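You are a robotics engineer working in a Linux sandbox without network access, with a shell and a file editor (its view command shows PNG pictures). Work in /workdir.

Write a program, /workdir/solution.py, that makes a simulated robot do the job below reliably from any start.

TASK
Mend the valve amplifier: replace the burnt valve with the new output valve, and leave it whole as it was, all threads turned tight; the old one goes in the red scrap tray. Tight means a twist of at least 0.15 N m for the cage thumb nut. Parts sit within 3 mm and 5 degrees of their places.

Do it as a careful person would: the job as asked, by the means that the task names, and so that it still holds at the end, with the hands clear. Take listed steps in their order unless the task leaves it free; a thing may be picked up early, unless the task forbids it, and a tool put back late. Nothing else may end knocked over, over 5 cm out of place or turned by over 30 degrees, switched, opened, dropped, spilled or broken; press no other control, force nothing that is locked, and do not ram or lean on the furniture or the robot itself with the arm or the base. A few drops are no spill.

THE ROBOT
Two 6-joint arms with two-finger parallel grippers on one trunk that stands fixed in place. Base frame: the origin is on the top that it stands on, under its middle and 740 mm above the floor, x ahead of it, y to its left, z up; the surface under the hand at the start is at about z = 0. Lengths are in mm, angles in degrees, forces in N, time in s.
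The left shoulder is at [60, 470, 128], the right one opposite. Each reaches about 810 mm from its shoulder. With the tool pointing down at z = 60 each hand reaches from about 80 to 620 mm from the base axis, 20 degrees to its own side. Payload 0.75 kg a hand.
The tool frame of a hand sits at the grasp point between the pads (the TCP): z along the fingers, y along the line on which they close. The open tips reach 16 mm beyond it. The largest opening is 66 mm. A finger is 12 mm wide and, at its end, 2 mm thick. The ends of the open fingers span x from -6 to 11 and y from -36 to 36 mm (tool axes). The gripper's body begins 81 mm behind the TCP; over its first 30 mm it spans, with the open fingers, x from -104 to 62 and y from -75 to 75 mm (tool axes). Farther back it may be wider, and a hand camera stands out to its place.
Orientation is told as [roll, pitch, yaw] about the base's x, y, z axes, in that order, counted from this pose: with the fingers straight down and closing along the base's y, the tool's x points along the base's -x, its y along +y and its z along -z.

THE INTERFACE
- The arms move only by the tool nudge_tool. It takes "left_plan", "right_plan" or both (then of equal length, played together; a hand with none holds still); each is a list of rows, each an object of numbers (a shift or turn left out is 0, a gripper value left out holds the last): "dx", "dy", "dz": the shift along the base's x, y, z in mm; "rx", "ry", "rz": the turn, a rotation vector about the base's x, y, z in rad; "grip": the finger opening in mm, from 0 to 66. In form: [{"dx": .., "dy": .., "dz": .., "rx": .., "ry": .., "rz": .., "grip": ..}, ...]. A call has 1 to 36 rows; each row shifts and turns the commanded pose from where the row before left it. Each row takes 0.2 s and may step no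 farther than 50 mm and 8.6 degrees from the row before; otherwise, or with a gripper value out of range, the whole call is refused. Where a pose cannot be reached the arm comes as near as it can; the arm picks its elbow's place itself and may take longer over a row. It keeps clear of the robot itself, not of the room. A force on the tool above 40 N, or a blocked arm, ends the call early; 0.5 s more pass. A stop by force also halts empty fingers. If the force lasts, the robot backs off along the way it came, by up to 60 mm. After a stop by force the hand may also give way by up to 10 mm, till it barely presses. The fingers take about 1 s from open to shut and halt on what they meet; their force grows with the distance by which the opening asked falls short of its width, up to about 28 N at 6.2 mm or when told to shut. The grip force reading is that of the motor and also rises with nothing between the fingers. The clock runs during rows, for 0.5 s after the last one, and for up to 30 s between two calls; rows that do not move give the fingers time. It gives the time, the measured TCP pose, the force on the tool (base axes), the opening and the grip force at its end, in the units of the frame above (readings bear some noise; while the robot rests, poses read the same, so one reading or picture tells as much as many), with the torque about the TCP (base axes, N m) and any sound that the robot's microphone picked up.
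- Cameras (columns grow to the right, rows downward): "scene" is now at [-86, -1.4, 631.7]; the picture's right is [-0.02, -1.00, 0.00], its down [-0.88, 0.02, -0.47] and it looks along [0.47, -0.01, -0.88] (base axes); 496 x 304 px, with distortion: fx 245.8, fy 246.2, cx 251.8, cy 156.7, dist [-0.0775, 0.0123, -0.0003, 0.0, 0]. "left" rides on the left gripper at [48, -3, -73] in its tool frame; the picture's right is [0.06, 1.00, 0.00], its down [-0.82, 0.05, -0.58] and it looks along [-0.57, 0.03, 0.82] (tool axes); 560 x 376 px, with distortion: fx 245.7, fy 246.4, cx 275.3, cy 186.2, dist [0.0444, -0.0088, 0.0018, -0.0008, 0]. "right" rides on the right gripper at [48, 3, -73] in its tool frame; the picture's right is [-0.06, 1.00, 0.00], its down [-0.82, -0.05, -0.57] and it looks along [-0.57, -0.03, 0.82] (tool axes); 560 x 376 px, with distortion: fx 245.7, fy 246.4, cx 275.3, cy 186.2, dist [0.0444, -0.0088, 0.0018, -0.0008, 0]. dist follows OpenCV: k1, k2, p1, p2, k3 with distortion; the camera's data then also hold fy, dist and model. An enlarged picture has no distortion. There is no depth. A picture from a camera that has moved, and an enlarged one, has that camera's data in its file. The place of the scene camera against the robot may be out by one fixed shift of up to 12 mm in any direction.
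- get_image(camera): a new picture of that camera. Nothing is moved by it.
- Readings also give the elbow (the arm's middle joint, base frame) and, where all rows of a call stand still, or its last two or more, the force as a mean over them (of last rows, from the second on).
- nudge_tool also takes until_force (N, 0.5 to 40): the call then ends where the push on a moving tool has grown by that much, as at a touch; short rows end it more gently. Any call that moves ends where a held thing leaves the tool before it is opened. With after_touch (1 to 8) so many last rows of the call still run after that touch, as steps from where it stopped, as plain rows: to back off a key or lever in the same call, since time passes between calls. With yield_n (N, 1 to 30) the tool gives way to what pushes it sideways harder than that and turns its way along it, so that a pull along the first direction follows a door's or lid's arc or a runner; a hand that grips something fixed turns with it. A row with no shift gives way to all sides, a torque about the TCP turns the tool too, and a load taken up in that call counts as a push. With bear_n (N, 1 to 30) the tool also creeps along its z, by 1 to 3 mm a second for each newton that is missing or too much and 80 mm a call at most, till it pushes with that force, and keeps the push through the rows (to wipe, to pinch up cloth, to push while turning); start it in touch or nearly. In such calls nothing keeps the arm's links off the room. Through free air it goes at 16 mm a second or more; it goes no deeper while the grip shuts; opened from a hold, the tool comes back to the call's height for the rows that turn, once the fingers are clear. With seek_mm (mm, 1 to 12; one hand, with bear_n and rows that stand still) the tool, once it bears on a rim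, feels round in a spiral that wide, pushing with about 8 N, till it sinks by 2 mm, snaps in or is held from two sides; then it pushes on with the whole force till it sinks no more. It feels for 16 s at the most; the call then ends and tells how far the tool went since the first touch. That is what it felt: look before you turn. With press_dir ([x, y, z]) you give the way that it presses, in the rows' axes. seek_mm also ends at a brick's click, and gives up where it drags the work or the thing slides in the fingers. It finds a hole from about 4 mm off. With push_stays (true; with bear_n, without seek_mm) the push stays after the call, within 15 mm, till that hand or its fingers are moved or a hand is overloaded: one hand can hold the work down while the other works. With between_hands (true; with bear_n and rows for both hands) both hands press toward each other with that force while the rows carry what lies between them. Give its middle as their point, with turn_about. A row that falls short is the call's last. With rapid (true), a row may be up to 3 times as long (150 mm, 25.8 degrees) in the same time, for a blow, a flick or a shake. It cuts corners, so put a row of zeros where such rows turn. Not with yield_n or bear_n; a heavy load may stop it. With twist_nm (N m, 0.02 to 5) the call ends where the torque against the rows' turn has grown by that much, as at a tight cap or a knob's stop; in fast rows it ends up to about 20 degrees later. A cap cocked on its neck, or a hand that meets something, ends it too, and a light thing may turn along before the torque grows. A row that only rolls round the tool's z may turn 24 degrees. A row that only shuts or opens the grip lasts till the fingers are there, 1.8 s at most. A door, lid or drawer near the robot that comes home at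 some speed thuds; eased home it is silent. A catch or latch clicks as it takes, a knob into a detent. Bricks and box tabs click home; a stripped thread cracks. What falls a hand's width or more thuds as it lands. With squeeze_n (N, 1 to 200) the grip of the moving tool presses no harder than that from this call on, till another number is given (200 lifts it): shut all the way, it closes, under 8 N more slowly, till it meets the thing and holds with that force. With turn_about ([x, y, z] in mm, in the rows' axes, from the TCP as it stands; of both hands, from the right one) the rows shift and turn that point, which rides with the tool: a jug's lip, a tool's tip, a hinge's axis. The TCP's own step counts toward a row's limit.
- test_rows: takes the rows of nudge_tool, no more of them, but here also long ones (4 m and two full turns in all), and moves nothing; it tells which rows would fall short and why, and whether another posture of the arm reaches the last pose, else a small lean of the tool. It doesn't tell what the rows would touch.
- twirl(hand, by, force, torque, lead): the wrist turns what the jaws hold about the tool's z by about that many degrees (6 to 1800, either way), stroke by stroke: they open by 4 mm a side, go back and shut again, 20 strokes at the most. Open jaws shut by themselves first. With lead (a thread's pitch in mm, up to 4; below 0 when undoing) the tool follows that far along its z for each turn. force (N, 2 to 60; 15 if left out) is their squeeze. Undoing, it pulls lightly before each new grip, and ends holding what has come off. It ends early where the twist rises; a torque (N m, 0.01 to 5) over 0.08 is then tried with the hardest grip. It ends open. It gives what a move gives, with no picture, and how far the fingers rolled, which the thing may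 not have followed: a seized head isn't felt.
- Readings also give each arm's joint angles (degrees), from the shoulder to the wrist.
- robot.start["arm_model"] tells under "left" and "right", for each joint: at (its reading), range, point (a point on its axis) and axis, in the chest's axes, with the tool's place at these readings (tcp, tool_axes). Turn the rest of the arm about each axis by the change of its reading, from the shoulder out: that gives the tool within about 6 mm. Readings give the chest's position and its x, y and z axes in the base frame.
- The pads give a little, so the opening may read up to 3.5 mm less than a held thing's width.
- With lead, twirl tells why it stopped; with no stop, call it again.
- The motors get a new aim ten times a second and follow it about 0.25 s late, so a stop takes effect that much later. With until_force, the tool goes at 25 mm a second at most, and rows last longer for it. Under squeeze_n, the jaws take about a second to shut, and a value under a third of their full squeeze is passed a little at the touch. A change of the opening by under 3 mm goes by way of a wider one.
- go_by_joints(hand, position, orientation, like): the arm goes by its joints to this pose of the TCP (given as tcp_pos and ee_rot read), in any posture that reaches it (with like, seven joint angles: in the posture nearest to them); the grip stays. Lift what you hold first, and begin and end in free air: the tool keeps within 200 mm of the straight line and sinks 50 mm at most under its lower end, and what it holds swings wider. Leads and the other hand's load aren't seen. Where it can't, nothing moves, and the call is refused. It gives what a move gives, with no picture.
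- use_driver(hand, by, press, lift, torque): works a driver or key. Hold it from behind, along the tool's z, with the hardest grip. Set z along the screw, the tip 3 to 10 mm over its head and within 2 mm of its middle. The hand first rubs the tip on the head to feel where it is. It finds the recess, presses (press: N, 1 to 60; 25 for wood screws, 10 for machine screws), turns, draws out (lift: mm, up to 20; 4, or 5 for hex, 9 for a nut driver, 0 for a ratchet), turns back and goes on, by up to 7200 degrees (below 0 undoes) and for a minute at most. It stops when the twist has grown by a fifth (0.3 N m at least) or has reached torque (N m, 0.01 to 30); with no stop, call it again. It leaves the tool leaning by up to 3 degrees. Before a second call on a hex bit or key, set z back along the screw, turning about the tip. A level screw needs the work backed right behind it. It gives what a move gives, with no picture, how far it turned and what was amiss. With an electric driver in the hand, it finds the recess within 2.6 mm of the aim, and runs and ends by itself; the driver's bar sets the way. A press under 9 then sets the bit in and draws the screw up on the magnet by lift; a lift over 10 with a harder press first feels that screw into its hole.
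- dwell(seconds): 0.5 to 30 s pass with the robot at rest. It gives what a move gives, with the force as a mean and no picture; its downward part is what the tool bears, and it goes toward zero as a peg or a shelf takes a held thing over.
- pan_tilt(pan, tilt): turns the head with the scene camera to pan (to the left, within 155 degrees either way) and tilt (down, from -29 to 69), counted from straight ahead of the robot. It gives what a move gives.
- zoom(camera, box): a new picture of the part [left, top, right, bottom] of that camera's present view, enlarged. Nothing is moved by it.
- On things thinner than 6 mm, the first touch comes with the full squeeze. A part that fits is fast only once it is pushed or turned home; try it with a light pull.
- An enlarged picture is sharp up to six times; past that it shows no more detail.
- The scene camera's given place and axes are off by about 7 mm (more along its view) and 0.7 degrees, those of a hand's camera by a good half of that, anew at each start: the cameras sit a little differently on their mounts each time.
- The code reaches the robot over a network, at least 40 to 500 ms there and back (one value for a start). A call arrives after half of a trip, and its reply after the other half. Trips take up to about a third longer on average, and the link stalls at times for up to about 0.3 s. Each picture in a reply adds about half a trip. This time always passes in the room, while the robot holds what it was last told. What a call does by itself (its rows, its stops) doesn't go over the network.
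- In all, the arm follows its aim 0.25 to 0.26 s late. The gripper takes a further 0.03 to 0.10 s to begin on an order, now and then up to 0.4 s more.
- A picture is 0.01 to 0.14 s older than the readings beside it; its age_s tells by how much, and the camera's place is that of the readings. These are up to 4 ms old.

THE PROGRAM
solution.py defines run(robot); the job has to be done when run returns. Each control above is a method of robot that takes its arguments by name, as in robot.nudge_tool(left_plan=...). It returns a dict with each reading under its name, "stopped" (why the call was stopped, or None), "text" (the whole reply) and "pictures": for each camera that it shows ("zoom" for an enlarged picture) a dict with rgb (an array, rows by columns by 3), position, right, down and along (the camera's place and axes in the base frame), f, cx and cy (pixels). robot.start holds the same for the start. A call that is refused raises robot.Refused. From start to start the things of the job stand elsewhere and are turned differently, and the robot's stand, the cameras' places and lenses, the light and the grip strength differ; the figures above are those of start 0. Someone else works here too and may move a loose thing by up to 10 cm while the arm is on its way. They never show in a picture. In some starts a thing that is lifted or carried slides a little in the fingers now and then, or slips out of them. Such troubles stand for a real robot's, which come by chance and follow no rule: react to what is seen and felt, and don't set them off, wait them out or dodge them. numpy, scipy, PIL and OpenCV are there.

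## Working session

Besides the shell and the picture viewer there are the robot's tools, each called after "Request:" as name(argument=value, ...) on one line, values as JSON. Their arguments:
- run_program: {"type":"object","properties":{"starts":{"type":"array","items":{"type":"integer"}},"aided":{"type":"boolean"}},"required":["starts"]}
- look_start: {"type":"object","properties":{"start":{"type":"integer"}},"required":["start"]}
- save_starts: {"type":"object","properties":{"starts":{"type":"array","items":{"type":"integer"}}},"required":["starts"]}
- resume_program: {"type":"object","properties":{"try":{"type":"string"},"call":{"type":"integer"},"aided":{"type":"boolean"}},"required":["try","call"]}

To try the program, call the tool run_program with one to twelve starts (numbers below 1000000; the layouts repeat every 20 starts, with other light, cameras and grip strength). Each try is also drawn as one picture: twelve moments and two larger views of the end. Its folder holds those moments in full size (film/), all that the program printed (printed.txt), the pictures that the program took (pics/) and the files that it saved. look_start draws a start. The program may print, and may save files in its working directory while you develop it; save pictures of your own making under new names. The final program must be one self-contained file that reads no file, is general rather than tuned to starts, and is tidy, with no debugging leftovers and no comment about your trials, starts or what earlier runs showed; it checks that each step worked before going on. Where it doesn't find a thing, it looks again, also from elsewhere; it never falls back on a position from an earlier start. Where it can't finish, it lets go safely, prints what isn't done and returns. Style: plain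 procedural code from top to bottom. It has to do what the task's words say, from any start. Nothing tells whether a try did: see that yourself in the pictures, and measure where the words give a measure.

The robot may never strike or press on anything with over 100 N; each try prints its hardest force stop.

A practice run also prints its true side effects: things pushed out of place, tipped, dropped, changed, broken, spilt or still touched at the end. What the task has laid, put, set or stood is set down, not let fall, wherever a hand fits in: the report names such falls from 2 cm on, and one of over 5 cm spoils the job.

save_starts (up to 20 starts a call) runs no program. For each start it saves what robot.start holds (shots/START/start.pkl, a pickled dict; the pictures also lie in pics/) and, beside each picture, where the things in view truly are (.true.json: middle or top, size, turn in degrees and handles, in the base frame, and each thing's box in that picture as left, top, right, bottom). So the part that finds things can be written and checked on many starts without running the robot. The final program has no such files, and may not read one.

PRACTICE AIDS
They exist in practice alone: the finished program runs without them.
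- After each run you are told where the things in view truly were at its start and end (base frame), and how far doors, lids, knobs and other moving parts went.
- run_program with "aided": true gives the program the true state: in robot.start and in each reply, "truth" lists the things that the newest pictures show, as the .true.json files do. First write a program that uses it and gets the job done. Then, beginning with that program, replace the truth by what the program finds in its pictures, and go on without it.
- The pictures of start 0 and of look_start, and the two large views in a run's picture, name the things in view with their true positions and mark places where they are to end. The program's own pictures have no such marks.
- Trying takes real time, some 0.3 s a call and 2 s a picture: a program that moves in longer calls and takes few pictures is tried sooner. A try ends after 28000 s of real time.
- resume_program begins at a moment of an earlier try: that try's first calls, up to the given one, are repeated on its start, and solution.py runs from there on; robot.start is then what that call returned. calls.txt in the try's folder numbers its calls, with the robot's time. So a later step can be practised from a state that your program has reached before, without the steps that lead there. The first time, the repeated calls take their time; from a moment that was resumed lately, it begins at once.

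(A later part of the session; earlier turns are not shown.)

```bash
cd /workdir && cat dev/p4_see.py
```

```text
# ---------------------------------------------------------------- finding things

CELL = 4.
TABLE = lattice(np.arange(-440, 300, CELL), span(700, CELL), 0).reshape(185, -1, 3)
AMP_HULLS = [corners(box) for box in AMP_BOXES + (KNOBS,)]
AMP_HULLS += [KINDS['valve']['hull'] + (0, y, 57) for y in (-VALVE_Y, VALVE_Y)]


def scene_view():
    """A picture of the scene camera, placed in the amplifier's frame."""
    return placed(make_view(call('get_image', camera='scene')['pictures']['scene']), S['scene_fix'])


def enlarged(view, point, radius, hand=None):
    """A new picture of the part of the view that lies within the radius of the point."""
    size = np.array(view['hidden'].shape[::-1])
    half = size / size[1] * min(view['f'][1] * radius / np.linalg.norm(point - view['T'][:3, 3]), size[1] / 2)
    middle = np.clip(project(view, point), half, size - half)
    reply = call('zoom', camera=hand or 'scene', box=np.r_[middle - half, middle + half].tolist())
    return dict(make_view(reply['pictures']['zoom']), T=view['T'])


def spot_amp():
    """Sets the amplifier's frame from the scene camera. Tells whether the amplifier is there."""
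    view, T0 = scene_view(), inv(S['amp']) @ frame((250, 0, 0))
    doubt = spread(10, (1, 1, 4))
    steps = lattice(span(196, 7), span(280, 7), 0, 0, 0, span(24, 6) * DEG)
    for _, x in best_steps(view, amp_shape, T0, steps, T0[:3, 3], (20, 20, 1, 1, 1, .3), 4):
        T = fit([view], amp_shape, shifted(T0, x), doubt, reaches=(3, 2, 2))['T']
        close = enlarged(view, put(T, (50, 0, 70)), 125)
        found = fit([close], amp_shape, T, doubt)
        dbg_fit('amp', [close], amp_shape, found)
        if found['score'] > 0.5:
            level = frame(found['T'][:3, 3] * [1, 1, 0], turn(UP * yaw_of(found['T']) * DEG))
            dbg('amp moved by', level[:3, 3], yaw_of(level))
            S['amp'], S['scene_fix'] = S['amp'] @ level, inv(found['T']) @ S['scene_fix']
            S['at'] = {name: T if mounted(name) else inv(level) @ T for name, T in S['at'].items()}
            for hand in SIDE:
                S[hand]['cov'][6:12, 6:12] += spread(1.5, 0.15)
            return True
    return False


def find_amp():
    for pan, tilt in ((0, 62), (0, 56), (18, 62), (-18, 62)):
        call('pan_tilt', pan=pan, tilt=tilt)
        if spot_amp():
            return
    raise Missed('the amplifier is not to be seen')


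def tints(view):
    """Maps of the picture's colours. The table's own colour is the commonest one round the amplifier."""
    rgb = cv2.GaussianBlur(view['rgb'].astype(np.float32), (0, 0), 0.7) + 8
    r, g, b = np.moveaxis(rgb, 2, 0)
    hue = np.dstack([np.log(r / g), np.log(b / g), np.log(g)])
    uv = project(view, lattice(np.arange(-180, 120, 12), span(420, 12), 0))
    seen = in_sight(view, uv)
    off = hue - np.median(sample(hue, uv[seen] if seen.any() else uv), 0)
    table = (np.hypot(off[..., 0], off[..., 1]) < 0.13) & (off[..., 2] > -0.9) & (off[..., 2] < 0.6)
    red, glare = (r > 2 * g) & (r > 2 * b) & (g < 1.3 * b), (r > 245) & (g > 215) & (g > b + 30)
    return dict(table=table, tray=red, nut=(g > 1.55 * b) & (r > g) & (r < 1.65 * g) | glare, valve=~(table | red),
                dark=~red & (off[..., 2] < -0.6), cage=~red * np.clip(-2 * off.dot([1 / 3, 1 / 3, 1]) - 0.2, 0, 1))


def disc(cells):
    return cv2.getStructuringElement(cv2.MORPH_ELLIPSE, (cells, cells))


def from_shoulders(P, hands=SIDE):
    """How far the points are from the nearest of the arms' upright axes."""
    base = put(S['amp'], P)
    return np.min([np.linalg.norm((base - S[hand]['model']['point'][0])[..., :2], axis=-1) for hand in hands], 0)


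def from_above(view, image, z):
    """The image as a map of the level z, and where that map is known."""
    uv = project(view, TABLE + z * UP)
    known = in_sight(view, uv)
    return sample(image.astype(np.float32), uv) * known, known


def robot_hulls():
    """Points round the robot's trunk, its shoulders and its upper arms."""
    hulls = [put(inv(S['amp']), hoops((62, 0), (30, 150)))]
    for hand, s in SIDE.items():
        shoulder, elbow = true_chain(hand, S[hand]['q'])[1][0, 1:3]
        hulls += [put(inv(S['amp']), P + (60, 470 * s, 0)) for P in
                  (hoops((115, 0), (70, 110)), corners((-250, 0, -55, 55, 0, 40)))]
        hulls.append(np.vstack([joint + corners((-45, 45) * 3) for joint in (shoulder, elbow)]))
    return hulls


def without_known(view, but=(), more=AMP_HULLS):
    view = dict(view)
    for P in [put(T, kind(name)['hull']) for name, T in S['at'].items() if name not in S['lost'].union(but)] + more:
        hide(view, P, 3)
    return view


def map_table(view):
    """Notes how far each place on the table is from things that have no model here, and from the table's edge.
    Whatever stands farther back than the amplifier, like its leaflet, is taken to be tall."""
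    free = from_above(view, tints(view)['table'] | without_known(view)['hidden'], 0)[0] > 0.5
    free = cv2.morphologyEx(free.astype(np.uint8), cv2.MORPH_CLOSE, np.ones((3, 3)))
    behind_amp = from_above(view, without_known(view, S['at'])['hidden'], 0)[0] > 0.5
    low = (free * ~behind_amp | (TABLE[..., 0] < 150)).astype(np.uint8)
    S['clutter'] = [cv2.distanceTransform(np.pad(free, 1), cv2.DIST_L2, 3)[1:-1, 1:-1] * CELL,
                    cv2.distanceTransform(low, cv2.DIST_L2, 3) * CELL]
    dbg_map(np.hstack(S['clutter']))


def clutter_distance(P):
    """How far the points are from the low things on the table, and from the tall ones, which lean back."""
    if S['clutter'] is None:
        return np.full(P.shape[:-1], 1e3)
    found = []
    for distance, slope, top in zip(S['clutter'], (0, 0.25), (25, 280)):
        cell = np.round((P[..., :2] - P[..., 2:] * [slope, 0] - TABLE[0, 0, :2]) / CELL).astype(int)
        cell = np.clip(cell, 0, np.array(TABLE.shape[:2]) - 1)
        found.append(np.maximum(distance[cell[..., 0], cell[..., 1]], P[..., 2] - top))
    return np.minimum(*found)


def related(name):
    """The thing, with what it may lie in or hold."""
    return [name] + ['tray'] * (name == 'burnt valve' or name in S['lost']) + ['burnt valve'] * (name == 'tray')


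def in_tray(point):
    return 'tray' in S['at'] and (np.abs(put(inv(S['at']['tray']), point)) < [45, 70, 40]).all()


def spot_under(name, point):
    """The place under the point on which a thing would rest: the deck, the tray's floor or the table."""
    if -36 < point[0] < 132 and abs(point[1]) < 150 and point[2] > DECK:
        return np.r_[point[:2], DECK]
    return np.r_[point[:2], 4 * (name != 'tray' and in_tray(point * [1, 1, 0]))]


def likely_spots(view, name):
    """Places on the table and on the amplifier's deck where the colours suggest the thing, the likeliest first."""
    size, cue = np.ptp(kind(name)['hull'], axis=0).mean() / CELL, name.split()[-1]
    colours, base, spots, robot = tints(view), put(S['amp'], TABLE), [], robot_hulls()
    round_about = cv2.GaussianBlur(from_above(view, colours['table'], 0)[0], (0, 0), 1.3 * size)
    possible = (from_shoulders(TABLE) > 130) & (np.hypot(base[..., 0], base[..., 1]) > 55) & (base[..., 0] > -85)
    possible &= round_about > 0.1
    on_deck = (TABLE[..., 0] > -36) & (TABLE[..., 0] < 132) & (np.abs(TABLE[..., 1]) < 150)
    was, roam = (S['at'][name][:2, 3], 300 if name in S['lost'] else 150) if name in S['at'] else ((-80, 0), 500)
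    near = np.exp(-((TABLE[..., :2] - was) ** 2).sum(2) / roam ** 2)
    for level, allowed in ((0, possible & ~on_deck & (TABLE[..., 0] < 230)), (DECK, on_deck)):
        image = colours['dark' if level and cue == 'valve' else cue]
        seen = from_above(without_known(view, related(name), AMP_HULLS[bool(level):] + robot * (cue == 'cage')), image,
                          level + 0.7 * middle_of(name)[2])[0]
        if cue == 'valve':
            seen = seen * (cv2.dilate(cv2.morphologyEx(seen, cv2.MORPH_OPEN, disc(12)), disc(5)) < 0.5)
        if cue == 'tray':
            seen = cv2.morphologyEx(seen, cv2.MORPH_CLOSE, disc(15))
        merit = cv2.GaussianBlur(seen, (0, 0), size / 3) - 1.5 * cv2.GaussianBlur(seen, (0, 0), size)
        merit = merit * (merit > 0.06) * allowed
        for _ in range(10):
            best = np.unravel_index(merit.argmax(), merit.shape)
            if merit[best] > 0:
                spots.append((merit[best] * near[best], spot_under(name, TABLE[best] + (level + 1) * UP)))
            merit[np.linalg.norm(TABLE - TABLE[best], axis=2) < max(45, 3 * size)] = 0
    return [spot for _, spot in sorted(spots, key=lambda s: -s[0])]


def lying(name, spot, R):
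    """Pose of a thing that is turned by R and rests on a level surface, with its middle over the spot."""
    return frame(spot - (R @ middle_of(name)) * [1, 1, 0] - (kind(name)['hull'] @ R[2]).min() * UP, R)


def resting(name, spot, tilt=0., azimuth=0.):
    return lying(name, spot, turn(UP * azimuth * DEG) @ turn((0, tilt * DEG, 0)))


def tilt_of(T):
    return np.degrees(np.arccos(np.clip(T[2, 2], -1, 1)))


def lean_of(T):
    return 180 - tilt_of(T)


def doubt_for(name, T, mm, degrees):
    """A spread of poses, in which a round thing keeps its turn about its own axis."""
    keep = np.eye(6)
    keep[3:, 3:] -= is_round(name) * np.outer(T[:3, 2], T[:3, 2])
    return keep @ spread(np.array(mm), degrees) @ keep


def looks_like(view, name, T):
    """Whether the colours at this pose are those of the thing."""
    middle = np.broadcast_to(middle_of(name), kind(name)['hull'].shape)
    uv = project(view, put(T, np.vstack([middle + k * (kind(name)['hull'] - middle) for k in (.3, .6, .8)])))
    uv = uv[in_sight(view, uv)]
    return len(uv) > 5 and sample(tints(view)[name.split()[-1]].astype(np.float32), uv).mean() > 0.3


def tumbled_poses(view, spot):
    """The poses near the spot, at any tilt, in which the cage's lid, rim and ears best match what is dark."""
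    def small(image):
        return cv2.GaussianBlur(cv2.resize(image, None, fx=1 / 3, fy=1 / 3, interpolation=cv2.INTER_AREA), (0, 0), 1)

    def match(place, R):
        T = lying('cage', place, R)
        uv, middle = project(view, put(T, CAGE_SOLIDS)), put(T, middle_of('cage'))
        corner, size = uv.min((0, 1)) - 20, np.ptp(uv, axis=(0, 1))[::-1].astype(int) + 40
        model = np.zeros(np.minimum(size, view['hidden'].shape), np.float32)
        for part, shade in zip((uv - corner).round().astype(np.int32), [0.6] + [1] * 8):
            cv2.fillConvexPoly(model, cv2.convexHull(part), shade)
        model = small(model) - cv2.GaussianBlur(small(model), (0, 0), 3.5)
        _, merit, _, at = cv2.minMaxLoc(cv2.matchTemplate(dark, model / (np.linalg.norm(model) + 1), cv2.TM_CCORR))
        pixels = project(view, middle + np.eye(3)[:2]) - project(view, middle)
        shift = np.linalg.lstsq(pixels.T, 3 * (np.array(at) - 30) - corner, rcond=None)[0]
        return merit * (np.linalg.norm(shift) < 130), place + np.r_[shift, 0], R

    hidden = without_known(view, ['cage'], AMP_HULLS[1:] + robot_hulls())['hidden']
    dark = np.pad(small(np.where(hidden, 0.3, tints(view)['cage']).astype(np.float32)), 30)
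    turns = Rot.from_euler('ZXY', lattice(range(-90, 90, 12), span(36, 12), range(-180, 180, 15)), degrees=True)
    found = [match(spot, R) for R in turns.as_matrix()]
    for n, step in ((30, 6), (10, 3), (5, 2)):
        found = [max((match(place, turn(v * DEG) @ R) for v in lattice(*[span(step, step)] * 3)), key=lambda f: f[0])
                 for _, place, R in sorted(found, key=lambda f: -f[0])[:n]]
    return [lying('cage', place, R) for _, place, R in found]


def recognise(view, name, spot, reach, fine):
    """The best fit of the thing, in any way that it can rest, within that reach of the spot."""
    def best_of(poses, reaches):
        return max((fit([view], shape, T, doubt_for(name, T, (4, 4, 1), (.4, .4, 8)), put(T, middle_of(name)), reaches)
                    for T in poses), key=lambda f: f['score'])

    shape, maps, fits = kind(name)['shape'], edge_maps(view), []
    for tilt in kind(name)['tilts']:
        turns = not is_round(name) or tilt % 180 > 0
        steps = lattice(span(reach, fine), span(reach, fine), 0, 0, 0, span(10 * turns, 10) * DEG)
        found = []
        for azimuth in range(-90, 270 if tilt else 90, 30) if turns else (0,):
            T = resting(name, spot, tilt, azimuth)
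            found += [(merit, shifted(T, x, spot)) for merit, x in best_steps(view, shape, T, steps, spot, 6, 2, maps)]
        best = best_of([T for _, T in sorted(found, key=lambda f: -f[0])[:3]], (8, 5, 3, 2, 2))
        if name == 'cage' and best['score'] < 0.78:
            propped = [lying(name, spot, turn((angle * DEG, 0, 0))) for angle in span(44, 4)]
            found = [(merit, shifted(T, x)) for T in propped for merit, x in
                     best_steps(view, shape, T, steps[steps[:, 5] == 0], spot, 6, 1, maps)]
            poses = [T for _, T in sorted(found, key=lambda f: -f[0])[:3]] + tumbled_poses(view, spot)
            poses += [frame(-far * view['T'][:3, 2]) @ best['T'] for far in (0, 12)]
            best = max((best_fit(view, name, T, spread(8, 5), put(T, middle_of(name)), [np.zeros(6)]) for T in poses),
                       key=lambda f: f['score'] * min(f['count'], 180))
        elif 0.3 < best['score'] < 0.55:
            best = best_of([frame(shift) @ best['T'] for shift in lattice(span(1, 1), span(1, 1), 0)], (3, 2, 2))
        fits.append(best)
    return max(fits, key=lambda f: f['count'] * (f['score'] - 0.4))


def search(view, name, hand=None):
    """Looks for the thing in the view: where it was, and wherever else it seems to be."""
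    size = np.linalg.norm(np.ptp(kind(name)['hull'], axis=0))
    tries, least, enough, fewest = (2, 0.55, 0.72, 120) if name == 'cage' else (6, 0.43, 0.5, 40)
    spots = likely_spots(view, name)[:tries] + [SEATS.get(name, np.eye(4))[:3, 3]] * (name in S['lost'])
    if name in S['at']:
        spots.insert(name in S['lost'], spot_under(name, put(S['at'][name], middle_of(name))))
    best = dict(score=0, T=None)
    for spot in spots:
        close = enlarged(view, spot + middle_of(name) / 2, 0.45 * size + 45, hand)
        rays = (lattice(*map(range, close['hidden'].shape))[:, ::-1] - close['c']) / close['f']
        uv = project(view, put(view['T'], np.c_[rays, np.ones(len(rays))]))
        close['hidden'] = ~in_sight(view, uv, -99).reshape(close['hidden'].shape)
        close = without_known(close, related(name), AMP_HULLS[-2:] + robot_hulls() * (name == 'cage'))
        found = recognise(close, name, spot, 14 + size / 5, 1.5 + size / 120)
        dbg_fit(f'{name} at {spot}', [close], kind(name)['shape'], found)
        if found['score'] > max(best['score'], least) and found['count'] > fewest:
            best = found if looks_like(close, name, found['T']) else best
        if best['score'] > enough:
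            break
    if best['T'] is not None:
        S['at'][name] = best['T']
        S['lost'].discard(name)
    return best['T'] is not None


def best_fit(view, name, T, doubt, pivot, starts):
    """The best fit of the thing from these steps off T. The cage also fits fairly well when it is off by a slot."""
    def best_of(steps):
        return max((fit([view], kind(name)['shape'], T, doubt, pivot, (6, 4, 3, 2, 2), x) for x in steps),
                   key=lambda f: f['score'])

    found = best_of(starts)
    while name == 'cage':
        slot = np.r_[SLOT_PITCH * found['T'][:3, 1], 0, 0, 0]
        other = best_of([found['x'] + slot, found['x'] - slot])
        if other['score'] < found['score'] + 0.02:
            break
        found = other
    return found


def sight(hand, view, name, reach=0.):
    """Tells whether the thing is before the hand, and corrects its pose if it lies loose."""
    T, shape, view = S['at'][name], kind(name)['shape'], placed(view, tool(hand))
    middle, starts, trust = put(T, middle_of(name)), [np.zeros(6)], kind(name)['trust']
    if reach:
        turns = span(0 if is_round(name) and tilt_of(T) < 20 else 4, 2) * DEG
        steps = lattice(span(reach, 1.5), span(reach, 1.5), span(4, 4) * trust, 0, 0, turns)
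        starts += [x for _, x in best_steps(view, shape, T, steps, middle, (5, 5, 20, 1, 1, 1), 3)]
    doubt = doubt_for(name, T, (8, 8, 3 * trust + lean_of(tool(hand)) / 25), (1, 1, 6))
    found = best_fit(view, name, T, doubt, middle, starts)
    dbg_fit('sight ' + name, [view], shape, found)
    if found['score'] < 0.38 or found['count'] < 20:
        return False
    if not mounted(name):
        S['at'][name] = found['T']
    return True


def check_hold(hand, view):
    """Measures how the held thing sits between the fingers."""
    H = S[hand]
    name, T, starts = H['held'], H['hold'], [np.zeros(6)]
    shape, pad, trust = kind(name)['shape'], np.array(kind(name)['pad'], float), kind(name)['trust']
    doubt = doubt_for(name, T, (3, 0.5, 4 * trust), (1, 8 * trust, 1))
    found = best_fit(view, name, T, doubt, pad, starts)
    if found['score'] < 0.7:
        steps = lattice(span(9, 1), 0, np.arange(-6, 17, 1.5) * trust, 0, span(24, 2) * DEG * trust, 0)
        starts += [x for _, x in best_steps(view, shape, T, steps, pad, (3, 3, 4, 1, .1, 1), 4)]
        found = best_fit(view, name, T, doubt, pad, starts)
    dbg_fit('hold ' + name, [view], shape, found)
    if found['score'] > 0.35 + 0.1 * trust:
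        H['hold'] = found['T']


def find_stripe(view, T):
    """The pose T of a valve, turned about its axis so that it has its white stripe where the view shows it; or None."""
    a, eye = np.arange(360) * DEG, put(inv(T), view['T'][:3, 3])
    normal = np.c_[-np.cos(a), -np.sin(a), 0 * a]
    uv = project(view, put(T, 16.2 * normal[:, None] + np.linspace(19, 29, 6)[:, None] * UP))
    facing = (normal @ eye - 16.2 > 0.25 * (np.hypot(eye[0], eye[1]) - 16.2)) & in_sight(view, uv).all(1)
    bright = np.median(sample(view['rgb'].astype(np.float32).mean(2), uv), 1) + 10
    inner, before, after = (np.mean([np.roll(bright, k) for k in ks], 0)
                            for ks in (range(-6, 7), range(10, 16), range(-15, -9)))
    merit = np.where(facing, inner / np.maximum(before, after), 0)
    best = merit.argmax()
    dbg('stripe', best, merit[best], inner[best], facing.sum())
    if merit[best] < 1.6:
        return None
    weight = np.maximum(np.roll(bright, 11 - best)[:23] - (before[best] + after[best] + inner[best]) / 3, 0)
    return T @ frame(R=turn(UP * (best + weight @ np.arange(-11, 12) / weight.sum()) * DEG))
```

```bash
cd /workdir && ls runs/043_start501 | grep -i "f02[6-9]\|f030" | tr '\n' ' '; cat mont.py; grep -n "nut" dev/p1_base.py | head -20
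```

```text
f0260_bearing_right0.jpg f0260_sight_right_nut0.jpg f0262_bearing_right0.jpg f0262_sight_right_nut0.jpg f0269_hold_right_nut0.jpg f0271_bearing_right0.jpg f0271_hold_right_nut0.jpg f0278_bearing_right0.jpg f0278_hold_right_nut0.jpg f0285_bearing_right0.jpg f0285_hold_right_nut0.jpg f0303_amp0.jpg f0305_tray0.jpg f0306_burnt_valve0.jpg f0307_right_nut0.jpg f0308_right_nut0.jpg f0309_right_nut0.jpg import sys, cv2, numpy as np, os
def mont(files,out,cols=2,scale=1.0,label=True):
    ims=[]
    for f in files:
        im=cv2.imread(f) if isinstance(f,str) else f
        if scale!=1: im=cv2.resize(im,None,fx=scale,fy=scale,interpolation=cv2.INTER_CUBIC if scale>1 else cv2.INTER_AREA)
        if label and isinstance(f,str): cv2.putText(im,os.path.basename(f)[:-4],(3,14),0,0.5,(0,255,255),1)
        ims.append(im)
    h=max(i.shape[0] for i in ims); w=max(i.shape[1] for i in ims)
    rows=(len(ims)+cols-1)//cols
    M=np.zeros((rows*h,cols*w,3),np.uint8)
    for k,im in enumerate(ims):
        M[k//cols*h:k//cols*h+im.shape[0],k%cols*w:k%cols*w+im.shape[1]]=im
    cv2.imwrite(out,M)
if __name__=='__main__':
    mont(sys.argv[4:],sys.argv[1],int(sys.argv[2]),float(sys.argv[3]))
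165:         'left nut': frame((0, STUD_Y, 58)), 'right nut': frame((0, -STUD_Y, 58))}
196:        if mounted(hand + ' nut'):
245:def nut_shape(eye):
287:    'nut': dict(shape=nut_shape, hull=hoops((7, 0), (12, 10), (12, 19)), boxes=[(-4, 4, -4, 4, 6, 12)], rounding=8,
311:    return name.endswith(('nut', 'valve'))
```

```bash
cd /workdir && rm -f /tmp/m.png && d=runs/043_start501 && python3 mont.py /tmp/m.png 3 1.0 $d/f0269_hold_right_nut0.jpg $d/f0271_hold_right_nut0.jpg $d/f0278_hold_right_nut0.jpg $d/f0285_hold_right_nut0.jpg $d/f0308_right_nut0.jpg $d/f0309_right_nut0.jpg; sed -n 240,320p dev/p1_base.py
```

```text
    inside = [np.hypot(P[..., 0], P[..., 1]) < np.interp(P[..., 2], *np.array(solid).T[::-1], 0, 0) - 0.4
              for solid in solids]
    return E[~np.any(inside, (0, 2))]


def nut_shape(eye):
    return round_shape(eye, [[(7, 0), (7, 10)], [(11.9, 10.5), (11.9, 18.3)]], [(7, 0), (11.9, 10.5), (11.9, 18.3)])


VALVE_BASE, VALVE_TOP = [(15.9, 14), (15.9, 33)], [(14.75, 74), (13.2, 81), (8.05, 85.7)]


def valve_shape(eye):
    """The origin is at the tip of the spigot, and the white stripe faces -x. Two discs show through the glass."""
    return round_shape(eye, [VALVE_BASE, [(12.6, 68), (14.75, 72.9)] + VALVE_TOP],
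                       [(15.9, 33), (14.4, 33.7), (12.6, 39.65), (12.6, 68), (14.75, 72.9), (8.05, 85.7)])


def burnt_shape(eye):
    """The glass of the burnt valve is brown, under a long white top."""
    return round_shape(eye, [VALVE_BASE, [(14.4, 33.7), (14.4, 63.75)], [(14.75, 63.75)] + VALVE_TOP],
                       [(14.4, 33.7), (14.75, 63.75)])


def finger_shape(gap):
    E = []
    for s in (1, -1):
        E += [line((7.7, s * (gap / 2 + .1), 16), (0.1, s * gap / 2, 15.45), 10),
              line((-0.88, s * (gap / 2 - .05), 15.4), (-22.93, s * (gap / 2 + 6.08), -45), 40)[1:],
              line((8.63, s * (gap / 2 + 1.93), 16), (15.96, s * (gap / 2 + 17.22), -20), 30)[1:]]
    return np.vstack(E)


FINGERTIPS = np.array([4., 0., 16.])
FINGER_HULL = np.array([[9, 0, 16], [-1, 0, 16], [9, 2, 16], [-28, 7.6, -60], [16, 17.2, -20], [22, 45, -45],
                        [0, 45, -62], [0, 7.6, -62]])


def hoops(*sizes):
    return np.vstack([ring((0, 0, z), r, 8, 22.5)[:, :3] for r, z in sizes])


# For each kind of thing: its edges, points on its outside, the boxes that it fills and their rounding, the tilts at
# which it can rest and at which it may be set down, the height at which it is gripped, where that point then lies in
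# the tool's frame, how far the fingers go down round it, the opening before and after, its weight, the points that
# have to meet their places, and how far one picture can be trusted on its height and tilt.
KINDS = {
    'nut': dict(shape=nut_shape, hull=hoops((7, 0), (12, 10), (12, 19)), boxes=[(-4, 4, -4, 4, 6, 12)], rounding=8,
                tilts=(0, 64, 90, 180), set_downs=(0, 12, 64, 90, 100, 180), grip=14.5, pad=(1.5, 0, 9), depth=20,
                wide=36, width=22.4, weight=0.4, tips=[(0, 0, 0), (0, 0, 10)], trust=0.05),
    'valve': dict(shape=valve_shape, hull=hoops((4, 0), (16, 14), (16, 34), (15, 55), (15, 76), (8, 86)),
                  boxes=[(0, 0, 0, 0, 16, 72)], rounding=16,
                  tilts=(0, 92), set_downs=(0, 92), grip=66, pad=(1.5, 0, 8), depth=36, wide=42, width=27.6, weight=0.4,
                  tips=[(0, 0, 0), (0, 0, 20)], trust=1),
    'cage': dict(shape=cage_shape, hull=np.vstack([lattice((-27, 27), span(80, 32), (0, 48, 96)),
                                                   lattice(0, (-80, 80), (0, 48)),
                                                   lattice((-13, 13), (-136, -117, -98, 98, 117, 136), 0)]),
                 boxes=[(-27, 27, -80, 80, 0, 96), (-13, 13, -136, 136, 0, 2)], rounding=0,
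                 tilts=(0,), set_downs=(0, 130), grip=88.5, pad=(0, 0, 5), depth=27, wide=66, width=53.4, weight=2,
                 tips=[(0, STUD_Y, 0), (0, -STUD_Y, 0)], trust=1),
    'tray': dict(shape=tray_shape, hull=corners((-50, 50, -75, 75, 0, 34)), rounding=0, tilts=(0,), trust=1,
                 boxes=[(-50, 50, -75, 75, 0, 4), (-50, -45, -75, 75, 0, 34), (45, 50, -75, 75, 0, 34),
                        (-50, 50, -75, -70, 0, 34), (-50, 50, 70, 75, 0, 34)])}
KINDS['burnt valve'] = dict(KINDS['valve'], shape=burnt_shape)


def kind(name):
    return KINDS.get(name) or KINDS[name.split()[-1]]


def is_round(name):
    return name.endswith(('nut', 'valve'))


def middle_of(name):
    return kind(name)['hull'][:, 2].max() / 2 * UP


# ---------------------------------------------------------------- fitting shapes to pictures

def picture_edges(view, T, E):
```

View /tmp/m.png

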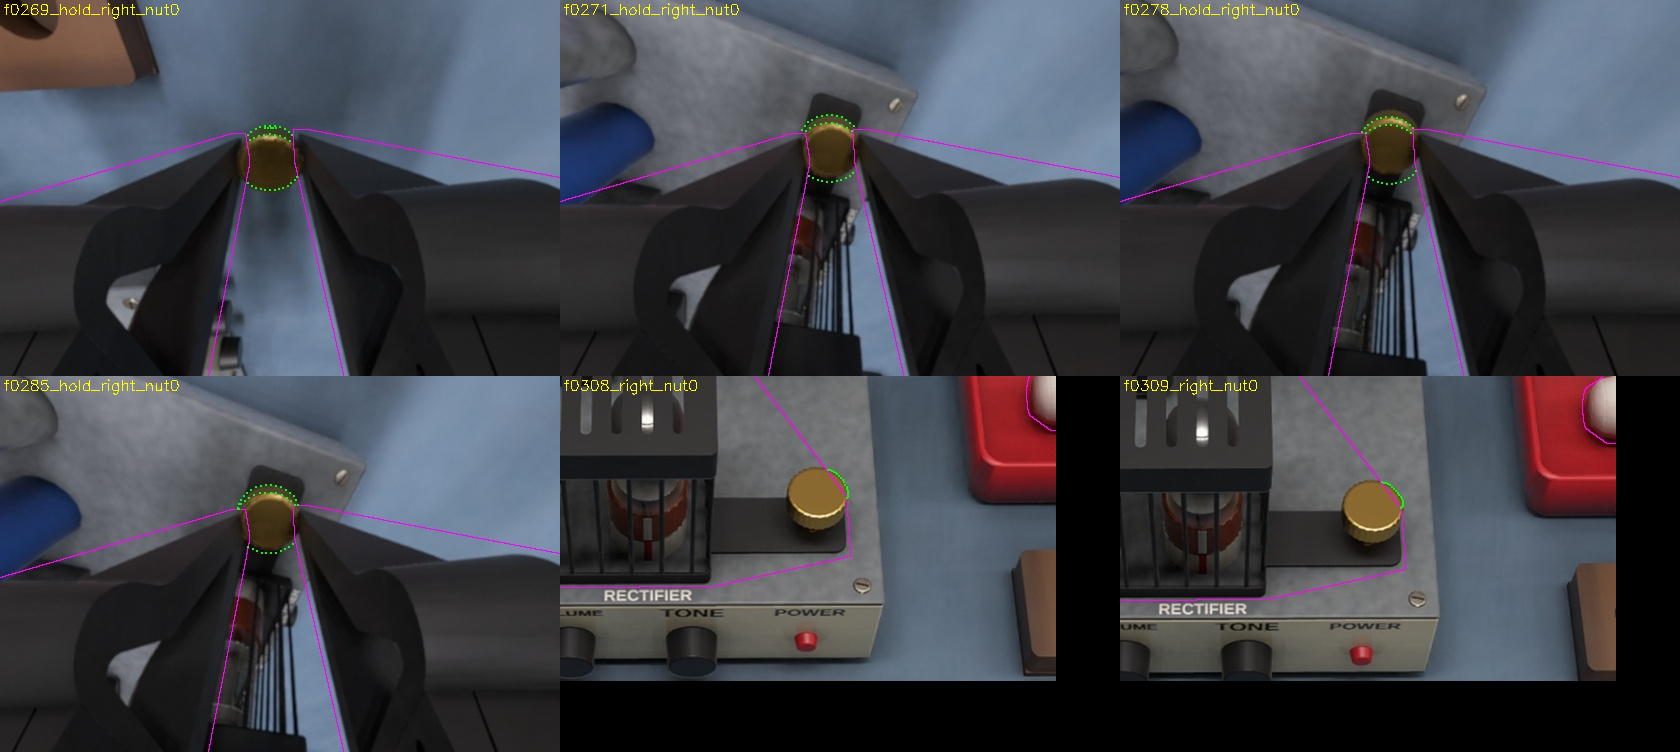

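```bash
cd /workdir && awk -F'[][]' '$2>=188 && $2<=229' runs/043_start518/dbg.txt | grep -v "survey\|tray at\|nut at\|cage at\|burnt valve at" | cut -c1-220; ls runs/043_start518 | grep "f0\(19\|20\|21\|22\)" | tr '\n' ' '
```

```text
[188] new valve at [-136.27  -25.55    0.  ] score 0.58 n 227 x [ 0.37 -0.93 -0.23] [-0.08  0.05 -0.03]
[188] rearrange new valve left 4 [-156.2   -62.48   17.49] tilt [ 76.1 -44. ] yaw 60.0 tool [-127.04  -12.04   21.73] tilt [-25.97  15.01] yaw 60.0 to 0 [-120.   36.    0.] tilt [0. 0.] yaw -0.0 [-126.37   36.     58.07]
[188] travel left 4 [[-118.0, 4.0, 85.0], [-118.0, 4.0, 53.0]] ends [137.52   6.19] 14
[190] bearing left score 0.74 n 13 x [0.95 0.05 0.03] [-0.11 -0.13  0.14]
[190] sight new valve score 0.65 n 250 x [ 0.81 -2.23 -0.11] [ 0.29 -0.17 -0.1 ]
[191] settled left 1 1.24 [-0.83  0.82 -1.03  0.26  0.15  0.31]
[192] bearing left score 0.70 n 14 x [0.77 0.03 0.03] [-0.09 -0.11  0.11]
[192] sight new valve score 0.69 n 249 x [-0.05  0.23 -0.06] [ 0.22 -0.13  0.03]
[193] settled left 1 0.17 [ 0.14 -0.08  0.29  0.03  0.08  0.05]
[194] settled left 0 0.48 [ 0.06  0.22 -1.86  0.07  0.4   0.15]
[195] shut left t 501.90 [-126.75  -16.94   23.93] tilt [-25.93  14.64] yaw 59.7 F [-0.1, 1.7, 2.8] T [0.08, 0.09, 0.05] gap 27.30 gf 29.80 q6 91.30
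[196] pull left t 503.60 [-126.47  -20.24   31.43] tilt [-26.43  14.97] yaw 60.2 F [0.1, 0.4, -4.8] T [-0.11, -0.11, 0.01] gap 27.30 gf 29.90 q6 93.00
[198] hold new valve score 0.68 n 266 x [ 2.05  0.03 -0.33] [-0.    0.18  0.01]
[198] travel left 9 [[-162.0, 6.0, 112.0], [-127.0, 36.0, 77.0]] ends [ 5.8 20. ] 14
[200] bearing left score 0.73 n 135 x [4.32 0.17 0.1 ] [0.03 0.01 0.26]
[200] hold new valve score 0.55 n 264 x [-0.27  0.04  0.18] [-0.01  0.65  0.02]
[201] settled left 1 1.91 [ 0.04 -1.34  0.57 -0.52 -0.29 -0.21]
[202] bearing left score 0.70 n 101 x [ 0.58 -0.21  0.18] [-0.01  0.06 -0.04]
[202] hold new valve score 0.53 n 264 x [ 0.01 -0.02 -0.02] [-0.03  0.02  0.05]
[202] settled left 0 1.65 [-0.16 -1.16  0.59 -0.46 -0.22 -0.17]
[205] touched left -8 [-0.64  0.26  0.65 -0.08  0.8   0.19] [-2.9, 2.8, 15.1]
[208] travel left 15 [[-164.0, 38.0, 140.0], [21.0, 231.0, 260.0]] ends [ 19.06 133.7 ] 14
[217] new valve at [-119.07   35.62    0.  ] score 0.07 n 220 x [1.13 0.39 0.04] [ 0.04 -0.02  1.35]
[218] new valve at [-172.  -56.    0.] score 0.43 n 270 x [-0.05 -0.09 -0.13] [ 0.02  0.02 -0.19]
[219] new valve at [-240.  -56.    0.] score 0.34 n 215 x [ 0.06 -0.02  0.07] [0.04 0.03 0.  ]
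[220] new valve at [224. 444.   0.] score 0.17 n 146 x [0.68 0.2  0.03] [-0.04 -0.03 -1.44]
[221] new valve at [ 20. 632.   0.] score 0.07 n 54 x [0.09 1.05 0.08] [ 0. -0. -0.]
[221] rearrange new valve left 0 [-148.54  -75.29   17.34] tilt [45.36 75.47] yaw 149.0 tool [-180.5   -56.1    23.66] tilt [15.45 25.72] yaw 149.0 to 92 [-114.78   -1.49   17.64] tilt [44.02 76.2 ] yaw 150.0 [-147.07   
[221] travel left 0 [[-152.0, -73.0, 81.0]] ends [137.52  32.7 ] 14
[223] bearing left score 0.00 n 0 x [0. 0. 0.] [0. 0. 0.]
[223] sight new valve score 0.70 n 180 x [-1.12  1.59 -1.87] [-0.26 -0.07  5.47]
[225] settled left 2 0.63 [ 0.14 -0.09  2.94 -0.18 -0.02  0.04]
[226] bearing left score 0.00 n 0 x [0. 0. 0.] [0. 0. 0.]
[226] sight new valve score 0.68 n 177 x [-0.1  -0.16  0.14] [ 0.05  0.1  -0.01]
[227] settled left 1 0.15 [-0.09  0.03  0.43  0.08  0.09  0.04]
[228]    >> nudge_tool left hand out of reach, approached as far as the arm can: row 6 (row 6: the arm would meet the robot's body; short by 6.0 mm and 0.0 degrees) | STOPPED None
[228] TROUBLE fitting the new valve a pose is out of reach 
f0190_bearing_left0.jpg f0190_sight_new_valve0.jpg f0192_bearing_left0.jpg f0192_sight_new_valve0.jpg f0198_hold_new_valve0.jpg f0200_bearing_left0.jpg f0200_hold_new_valve0.jpg f0202_bearing_left0.jpg f0202_hold_new_valve0.jpg f0212_tray0.jpg f0213_left_nut0.jpg f0214_right_nut0.jpg f0215_cage0.jpg f0216_burnt_valve0.jpg f0217_new_valve0.jpg f0218_new_valve0.jpg f0219_new_valve0.jpg f0220_new_valve0.jpg f0221_new_valve0.jpg f0223_bearing_left0.jpg f0223_sight_new_valve0.jpg f0226_bearing_left0.jpg f0226_sight_new_valve0.jpg 
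```

```bash
cd /workdir && ls -d runs/*18; for r in runs/03*18 runs/02*18; do echo $r; grep "rearrange\|take new\|TROUBLE" $r/dbg.txt | cut -c1-300; done; rm -f /tmp/m.png && d=runs/043_start518 && python3 mont.py /tmp/m.png 3 1.0 $d/f0198_hold_new_valve0.jpg $d/f0200_hold_new_valve0.jpg $d/f0202_hold_new_valve0.jpg $d/f0202_bearing_left0.jpg $d/f0218_new_valve0.jpg $d/f0223_sight_new_valve0.jpg
```

```text
runs/017_start18
runs/024_start18
runs/027_start18
runs/031_start218
runs/033_start318
runs/037_start418
runs/043_start518
runs/031_start218
[160] rearrange new valve right [-140.83 -203.59   17.56] tilt [86.95 14.08] yaw 99.2 tool [-150.82 -141.95   22.69] tilt [14.81  2.4 ] yaw -80.8 to 92 [-98.78 -17.49  17.64] tilt [44.02 76.2 ] yaw 150.0 [-152.87   13.74   22.68] tilt [ 7.46 12.92] yaw -30.0
[192] rearrange new valve left [-104.12  -20.48   17.48] tilt [45.25 75.55] yaw 149.1 tool [-164.15   15.45   22.34] tilt [-20.55 -34.32] yaw -30.9 to 0 [-152.   52.    0.] tilt [0. 0.] yaw -0.0 [-159.22   52.     69.75] tilt [  0.   -51.93] yaw -180.0
[229] take new valve left [-152.85   51.64   72.74] tilt [-0.02 -0.11] yaw -169.9
runs/033_start318
[158] rearrange new valve right [-141.06 -203.73   17.58] tilt [87.04 13.6 ] yaw 98.9 tool [-150.82 -141.39   23.01] tilt [9.88 1.55] yaw -81.1 to 92 [-98.78 -33.49  17.64] tilt [44.02 76.2 ] yaw 150.0 [-153.44   -1.93   22.96] tilt [4.95 8.57] yaw -30.0
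[190] rearrange new valve left [-99.95 -32.42  17.5 ] tilt [43.56 76.49] yaw 150.3 tool [-160.73    2.2    22.32] tilt [-19.8  -34.76] yaw -29.7 to 0 [-120.   36.    0.] tilt [0. 0.] yaw 0.0 [-127.23   36.     69.75] tilt [  0.   -51.97] yaw -180.0
[223] take new valve left [-121.72   34.49   74.09] tilt [0.12 0.42] yaw -148.9
runs/037_start418
[78] TROUBLE undoing the thumb nuts the right nut slipped out of the fingers 
[142] TROUBLE laying the burnt valve in the tray the burnt valve slipped out of the fingers 
[171] TROUBLE laying the burnt valve in the tray the burnt valve is out of reach 
[197] TROUBLE laying the burnt valve in the tray the burnt valve is out of reach 
[223] TROUBLE laying the burnt valve in the tray the burnt valve is out of reach 
[249] TROUBLE laying the burnt valve in the tray the burnt valve is out of reach 
[275] TROUBLE laying the burnt valve in the tray the burnt valve is out of reach 
[301] TROUBLE laying the burnt valve in the tray the burnt valve is out of reach 
runs/024_start18
[228] TROUBLE laying the burnt valve in the tray the burnt valve is nowhere to be seen
[314] rearrange new valve left [-139.34 -202.39   16.93] tilt [87.36 14.05] yaw 99.2 tool [-149.59 -138.73   23.19] tilt [ 0. -0.] yaw -80.9 to [-136.    -70.97   17.64] tilt [88.   -0.02] yaw 90.0 [-136.     -6.45   23.35] tilt [-0.48  0.  ] yaw -90.0
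[349] rearrange new valve left [-137.72  -69.92   17.44] tilt [88.23  0.19] yaw 90.1 tool [-137.86   -5.45   23.4 ] tilt [ 0. -0.] yaw -89.9 to [-136.    -70.97   17.64] tilt [88.  0.] yaw 90.0 [-136.     -6.48   23.35] tilt [-0.23  0.  ] yaw -90.0
[382] rearrange new valve left [-136.46  -71.17   17.43] tilt [88.2   0.37] yaw 90.2 tool [-136.73   -6.71   23.36] tilt [-0. -0.] yaw -89.8 to [-136.    -70.97   17.64] tilt [88.    0.01] yaw 90.0 [-136.     -6.49   23.35] tilt [-0.2  0. ] yaw -90.0
[416] rearrange new valve left [-137.05  -69.95   17.38] tilt [88.29  0.39] yaw 90.2 tool [-137.33   -5.48   23.41] tilt [-0.  0.] yaw -89.8 to [-136.    -70.97   17.64] tilt [88.    0.01] yaw 90.0 [-136.     -6.47   23.35] tilt [-0.29  0.  ] yaw -90.0
[447] rearrange new valve left [-137.22  -70.34   17.62] tilt [87.93 -0.26] yaw 89.8 tool [-137.03   -5.88   23.24] tilt [-0. -0.] yaw -90.2 to [-136.    -70.97   17.64] tilt [88. -0.] yaw 90.0 [-136.     -6.52   23.34] tilt [ 0.07 -0.  ] yaw -90.0
[464] TROUBLE fitting the new valve there is no good grip on the new valve
[498] rearrange new valve left [-136.96  -71.84   17.44] tilt [88.31  0.55] yaw 90.4 tool [-137.36   -7.37   23.49] tilt [ 0. -0.] yaw -89.6 to [-136.    -70.97   17.64] tilt [88.    0.01] yaw 90.0 [-136.     -6.47   23.35] tilt [-0.31  0.  ] yaw -90.0
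[529] rearrange new valve left [-140.22   16.39   17.76] tilt [-87.78  -2.31] yaw -88.5 tool [-138.36  -55.83   20.4 ] tilt [39.99  1.03] yaw -88.5 to [-104. -108.    0.] tilt [0. 0.] yaw -59.9 [-106.7  -103.32   72.09] tilt [-45.2 -26.1] yaw -60.0
[531] TROUBLE fitting the new valve the new valve is not where it was
[533] TROUBLE fitting the new valve the left hand cannot reach
[535] TROUBLE fitting the new valve the left hand cannot reach
[537] TROUBLE fitting the new valve the left hand cannot reach
[539] TROUBLE fitting the new valve the left hand cannot reach
[541] TROUBLE fitting the new valve the left hand cannot reach
[543] TROUBLE letting go the left hand cannot reach
[545] TROUBLE letting go the left hand cannot reach
[547] TROUBLE letting go the left hand cannot reach
runs/027_start18
[155] rearrange new valve right [-140.97 -203.77   17.59] tilt [87.01 13.67] yaw 98.9 tool [-150.68 -142.09   22.72] tilt [14.82  2.33] yaw -81.1 to 92 [-98.78 -17.49  17.64] tilt [44.02 76.2 ] yaw 150.0 [-152.87   13.74   22.68] tilt [ 7.46 12.92] yaw -30.0
[186] rearrange new valve left [-100.    -19.93   17.5 ] tilt [43.67 76.42] yaw 150.3 tool [-160.74   14.78   22.31] tilt [-19.85 -34.73] yaw -29.7 to 0 [-104.   68.    0.] tilt [0. 0.] yaw 90.0 [-104.     60.77   69.75] tilt [51.98 -0.  ] yaw -90.0
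[223] take new valve left [-102.73   69.29   73.61] tilt [0.3  0.18] yaw -65.3
```

View /tmp/m.png

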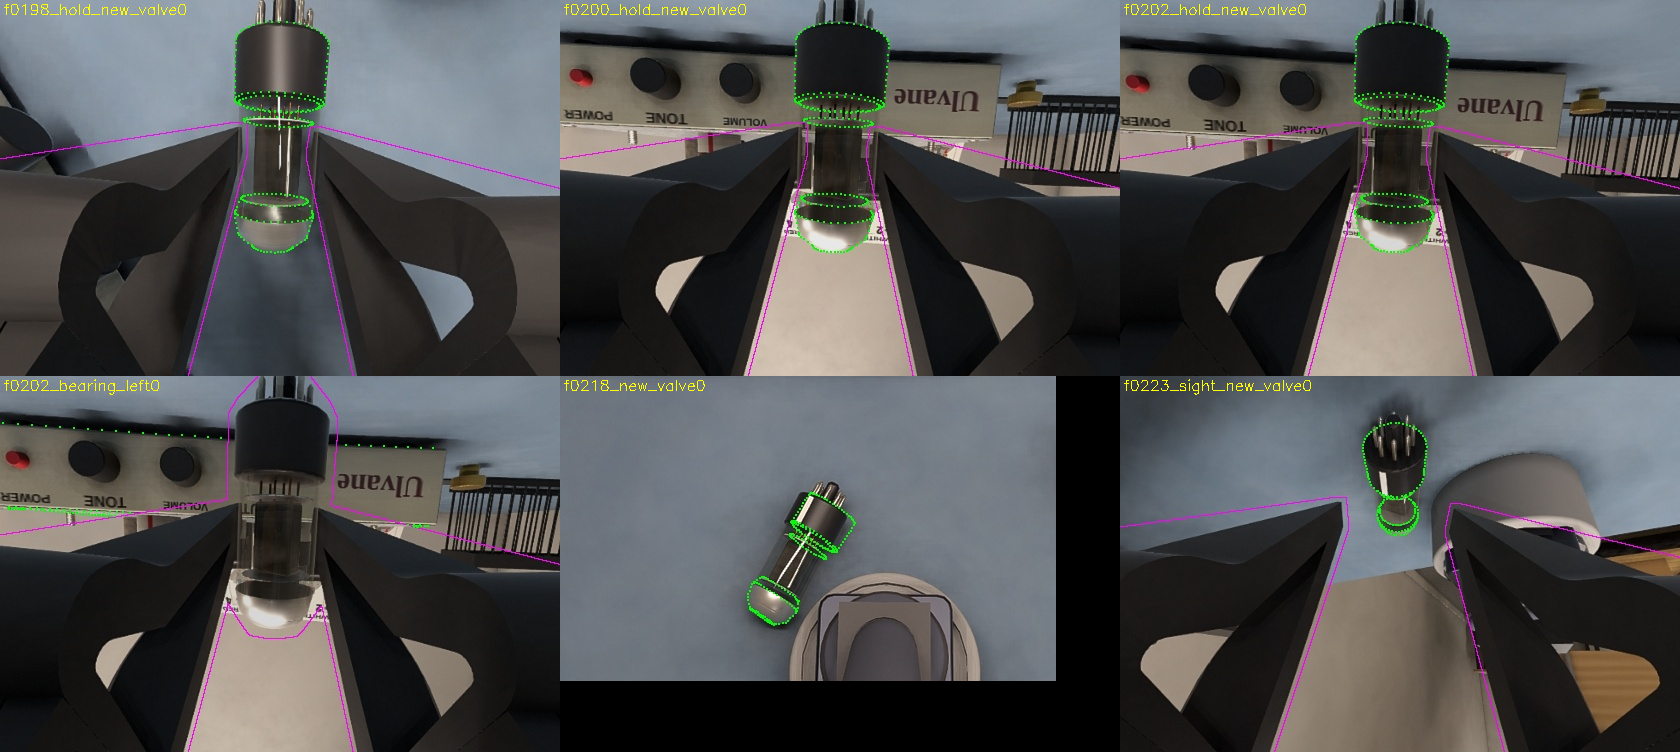

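```bash
cd /workdir && for rng in "747 812" "809 868"; do set -- $rng; awk -F'[][]' -v a=$1 -v b=$2 '$2>=a && $2<=b' runs/043_start518/dbg.txt | grep -v "survey\|tray at\|nut at\|cage at\|burnt valve at" | cut -c1-170 | sed -n 3,24p; echo; done; sed -n 200,209p runs/043_start518/calls.txt | cut -c1-250
```

```text
[747] travel left 22 [[-112.0, -11.0, 205.0], [-112.0, -81.0, 51.0]] ends [148.98  16.64] 14
[749] bearing left score 0.10 n 13 x [-0.34  0.01 -0.18] [ 0.01  0.01 -0.02]
[749] sight new valve score 0.58 n 238 x [-3.27  1.72 -1.3 ] [-0.09 -0.09  0.78]
[755] settled left 5 3.23 [ 2.25 -0.02  9.17  3.2   0.17 -1.07]
[756] bearing left score 0.00 n 0 x [0. 0. 0.] [0. 0. 0.]
[756] sight new valve score 0.61 n 238 x [ 0.11 -0.12  0.13] [-0.03 -0.02 -0.11]
[762] settled left 5 4.95 [ 2.86 -1.11 18.07  1.76  0.44 -1.11]
[765] settled left 1 10.54 [-5.32  7.73  5.57  4.09  1.27 -1.43]
[766] shut left t 1608.50 [-115.42  -65.45   13.96] tilt [25.02 18.66] yaw -54.0 F [4.7, 2.0, 15.4] T [0.09, -0.26, -0.17] gap 27.60 gf 29.70 q6 18.50
[767] pull left t 1610.10 [-115.36  -65.19   14.16] tilt [23.42 18.5 ] yaw -53.5 F [4.1, -2.6, 11.2] T [0.51, -0.05, 0.01] gap 27.60 gf 30.50 q6 18.50
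[768] pull left t 1611.70 [-115.26  -65.21   14.28] tilt [23.03 18.7 ] yaw -53.2 F [2.6, 10.4, 8.0] T [0.06, -0.22, -0.06] gap 27.60 gf 29.60 q6 18.50
[769] pull left t 1613.30 [-126.67  -68.28   14.6 ] tilt [22.98 19.86] yaw -53.6 F [-1.4, 6.8, 0.7] T [0.04, -0.09, 0.03] gap 27.60 gf 29.70 q6 18.50
[770] pull left t 1615.80 [-127.68  -67.75   19.12] tilt [22.68 20.94] yaw -53.1 F [-2.1, 10.4, 0.5] T [-0.13, -0.07, -0.01] gap 27.60 gf 30.30 q6 18.50
[772] hold new valve score 0.30 n 148 x [-0.04 -0.11  1.03] [ 0.2  -0.38 -0.34]
[772] travel left 25 [[-122.0, -67.0, 41.0], [-52.0, 10.0, 101.0], [-120.0, 36.0, 101.0]] ends [-1.71 20.  ] 14
[774] bearing left score 0.78 n 186 x [-0.67  0.24 -1.82] [-0.09 -0.05  0.01]
[774] hold new valve score 0.29 n 148 x [ 0.03 -0.07  0.45] [ 0.05 -0.32 -0.07]
[780] settled left 5 8.54 [4.24 5.75 4.51 1.77 1.69 0.93]
[781] bearing left score 0.74 n 166 x [-0.05  0.23  0.03] [-0.04 -0.02 -0.06]
[781] hold new valve score 0.29 n 158 x [ 0.56  0.03 12.67] [-0.12  2.05  0.1 ]
[787] settled left 5 7.65 [-0.51  4.37 -2.42  2.19  0.67  0.36]
[788] bearing left score 0.71 n 161 x [-0.21  0.05 -0.25] [-0.   -0.01 -0.02]

[809] travel left 0 [[-219.0, 85.0, 73.0]] ends [141.34  42.41] 14
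[811] bearing left score 0.73 n 175 x [ 0.24 -0.67  0.91] [-0.12 -0.06 -0.04]
[811] sight new valve score 0.60 n 246 x [-1.31 -1.17 -1.29] [0.18 0.31 0.24]
[817] settled left 5 4.87 [ 0.02  4.48 -2.69  2.21 -0.06 -0.68]
[818] bearing left score 0.61 n 138 x [ 0.15 -0.25  0.36] [ 0.01  0.03 -0.02]
[818] sight new valve score 0.55 n 236 x [-1.06  0.68  0.43] [0.01 0.02 0.  ]
[824] settled left 5 2.76 [ 0.69  2.39 -1.71  1.71 -0.13 -0.91]
[827] settled left 1 4.36 [-0.97  3.77 -1.6   2.   -0.02 -1.08]
[828] shut left t 1716.10 [-184.94   57.85   24.21] tilt [-22.2  -33.94] yaw -30.4 F [-1.8, -2.8, -0.1] T [-0.02, -0.02, 0.16] gap 27.40 gf 30.00 q6 130.20
[829] pull left t 1717.80 [-182.93   49.39   36.66] tilt [-24.89 -34.9 ] yaw -30.0 F [0.4, 1.2, -5.8] T [-0.04, 0.05, 0.02] gap 27.40 gf 30.30 q6 132.20
[831] hold new valve score 0.59 n 166 x [ 1.34  0.06 -2.97] [-0.02  0.07 -0.02]
[831] travel left 0 [[-128.0, 36.0, 84.0]] ends [22.94 20.  ] 14
[834] bearing left score 0.93 n 85 x [-1.2   0.18 -1.55] [-0.03  0.1   0.06]
[834] hold new valve score 0.60 n 167 x [ 0.25  0.04 -0.23] [-0.11  0.08 -0.13]
[840] settled left 5 9.62 [ 4.31 -3.49  1.32 -1.46 -3.15 -2.76]
[841] bearing left score 0.89 n 57 x [0.23 0.01 0.03] [-0.   -0.1   0.01]
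[841] hold new valve score 0.59 n 167 x [-0.03  0.01  0.02] [-0.06 -0.02 -0.08]
[847] settled left 5 12.50 [ 6.89 -5.33  3.91 -1.69 -2.74 -1.67]
[848] bearing left score 0.86 n 47 x [0.09 0.03 0.03] [ 0.   -0.04 -0.01]
[848] hold new valve score 0.59 n 167 x [ 0.    0.   -0.01] [-0.05 -0.02 -0.06]
[854] settled left 5 11.91 [ 5.66 -6.45  5.   -1.6  -2.37 -1.4 ]
[856] touched left -5 [ 2.05 -4.74 -2.5  -1.21 -0.63 -1.29] [-3.4, 2.6, 21.6]

200 512.8 s get_image
201 514.7 s nudge_tool
202 515.0 s get_image
203 518.1 s nudge_tool
204 519.7 s nudge_tool
205 521.6 s nudge_tool
206 522.7 s nudge_tool
207 523.9 s nudge_tool
208 526.1 s nudge_tool
209 535.4 s nudge_tool
```

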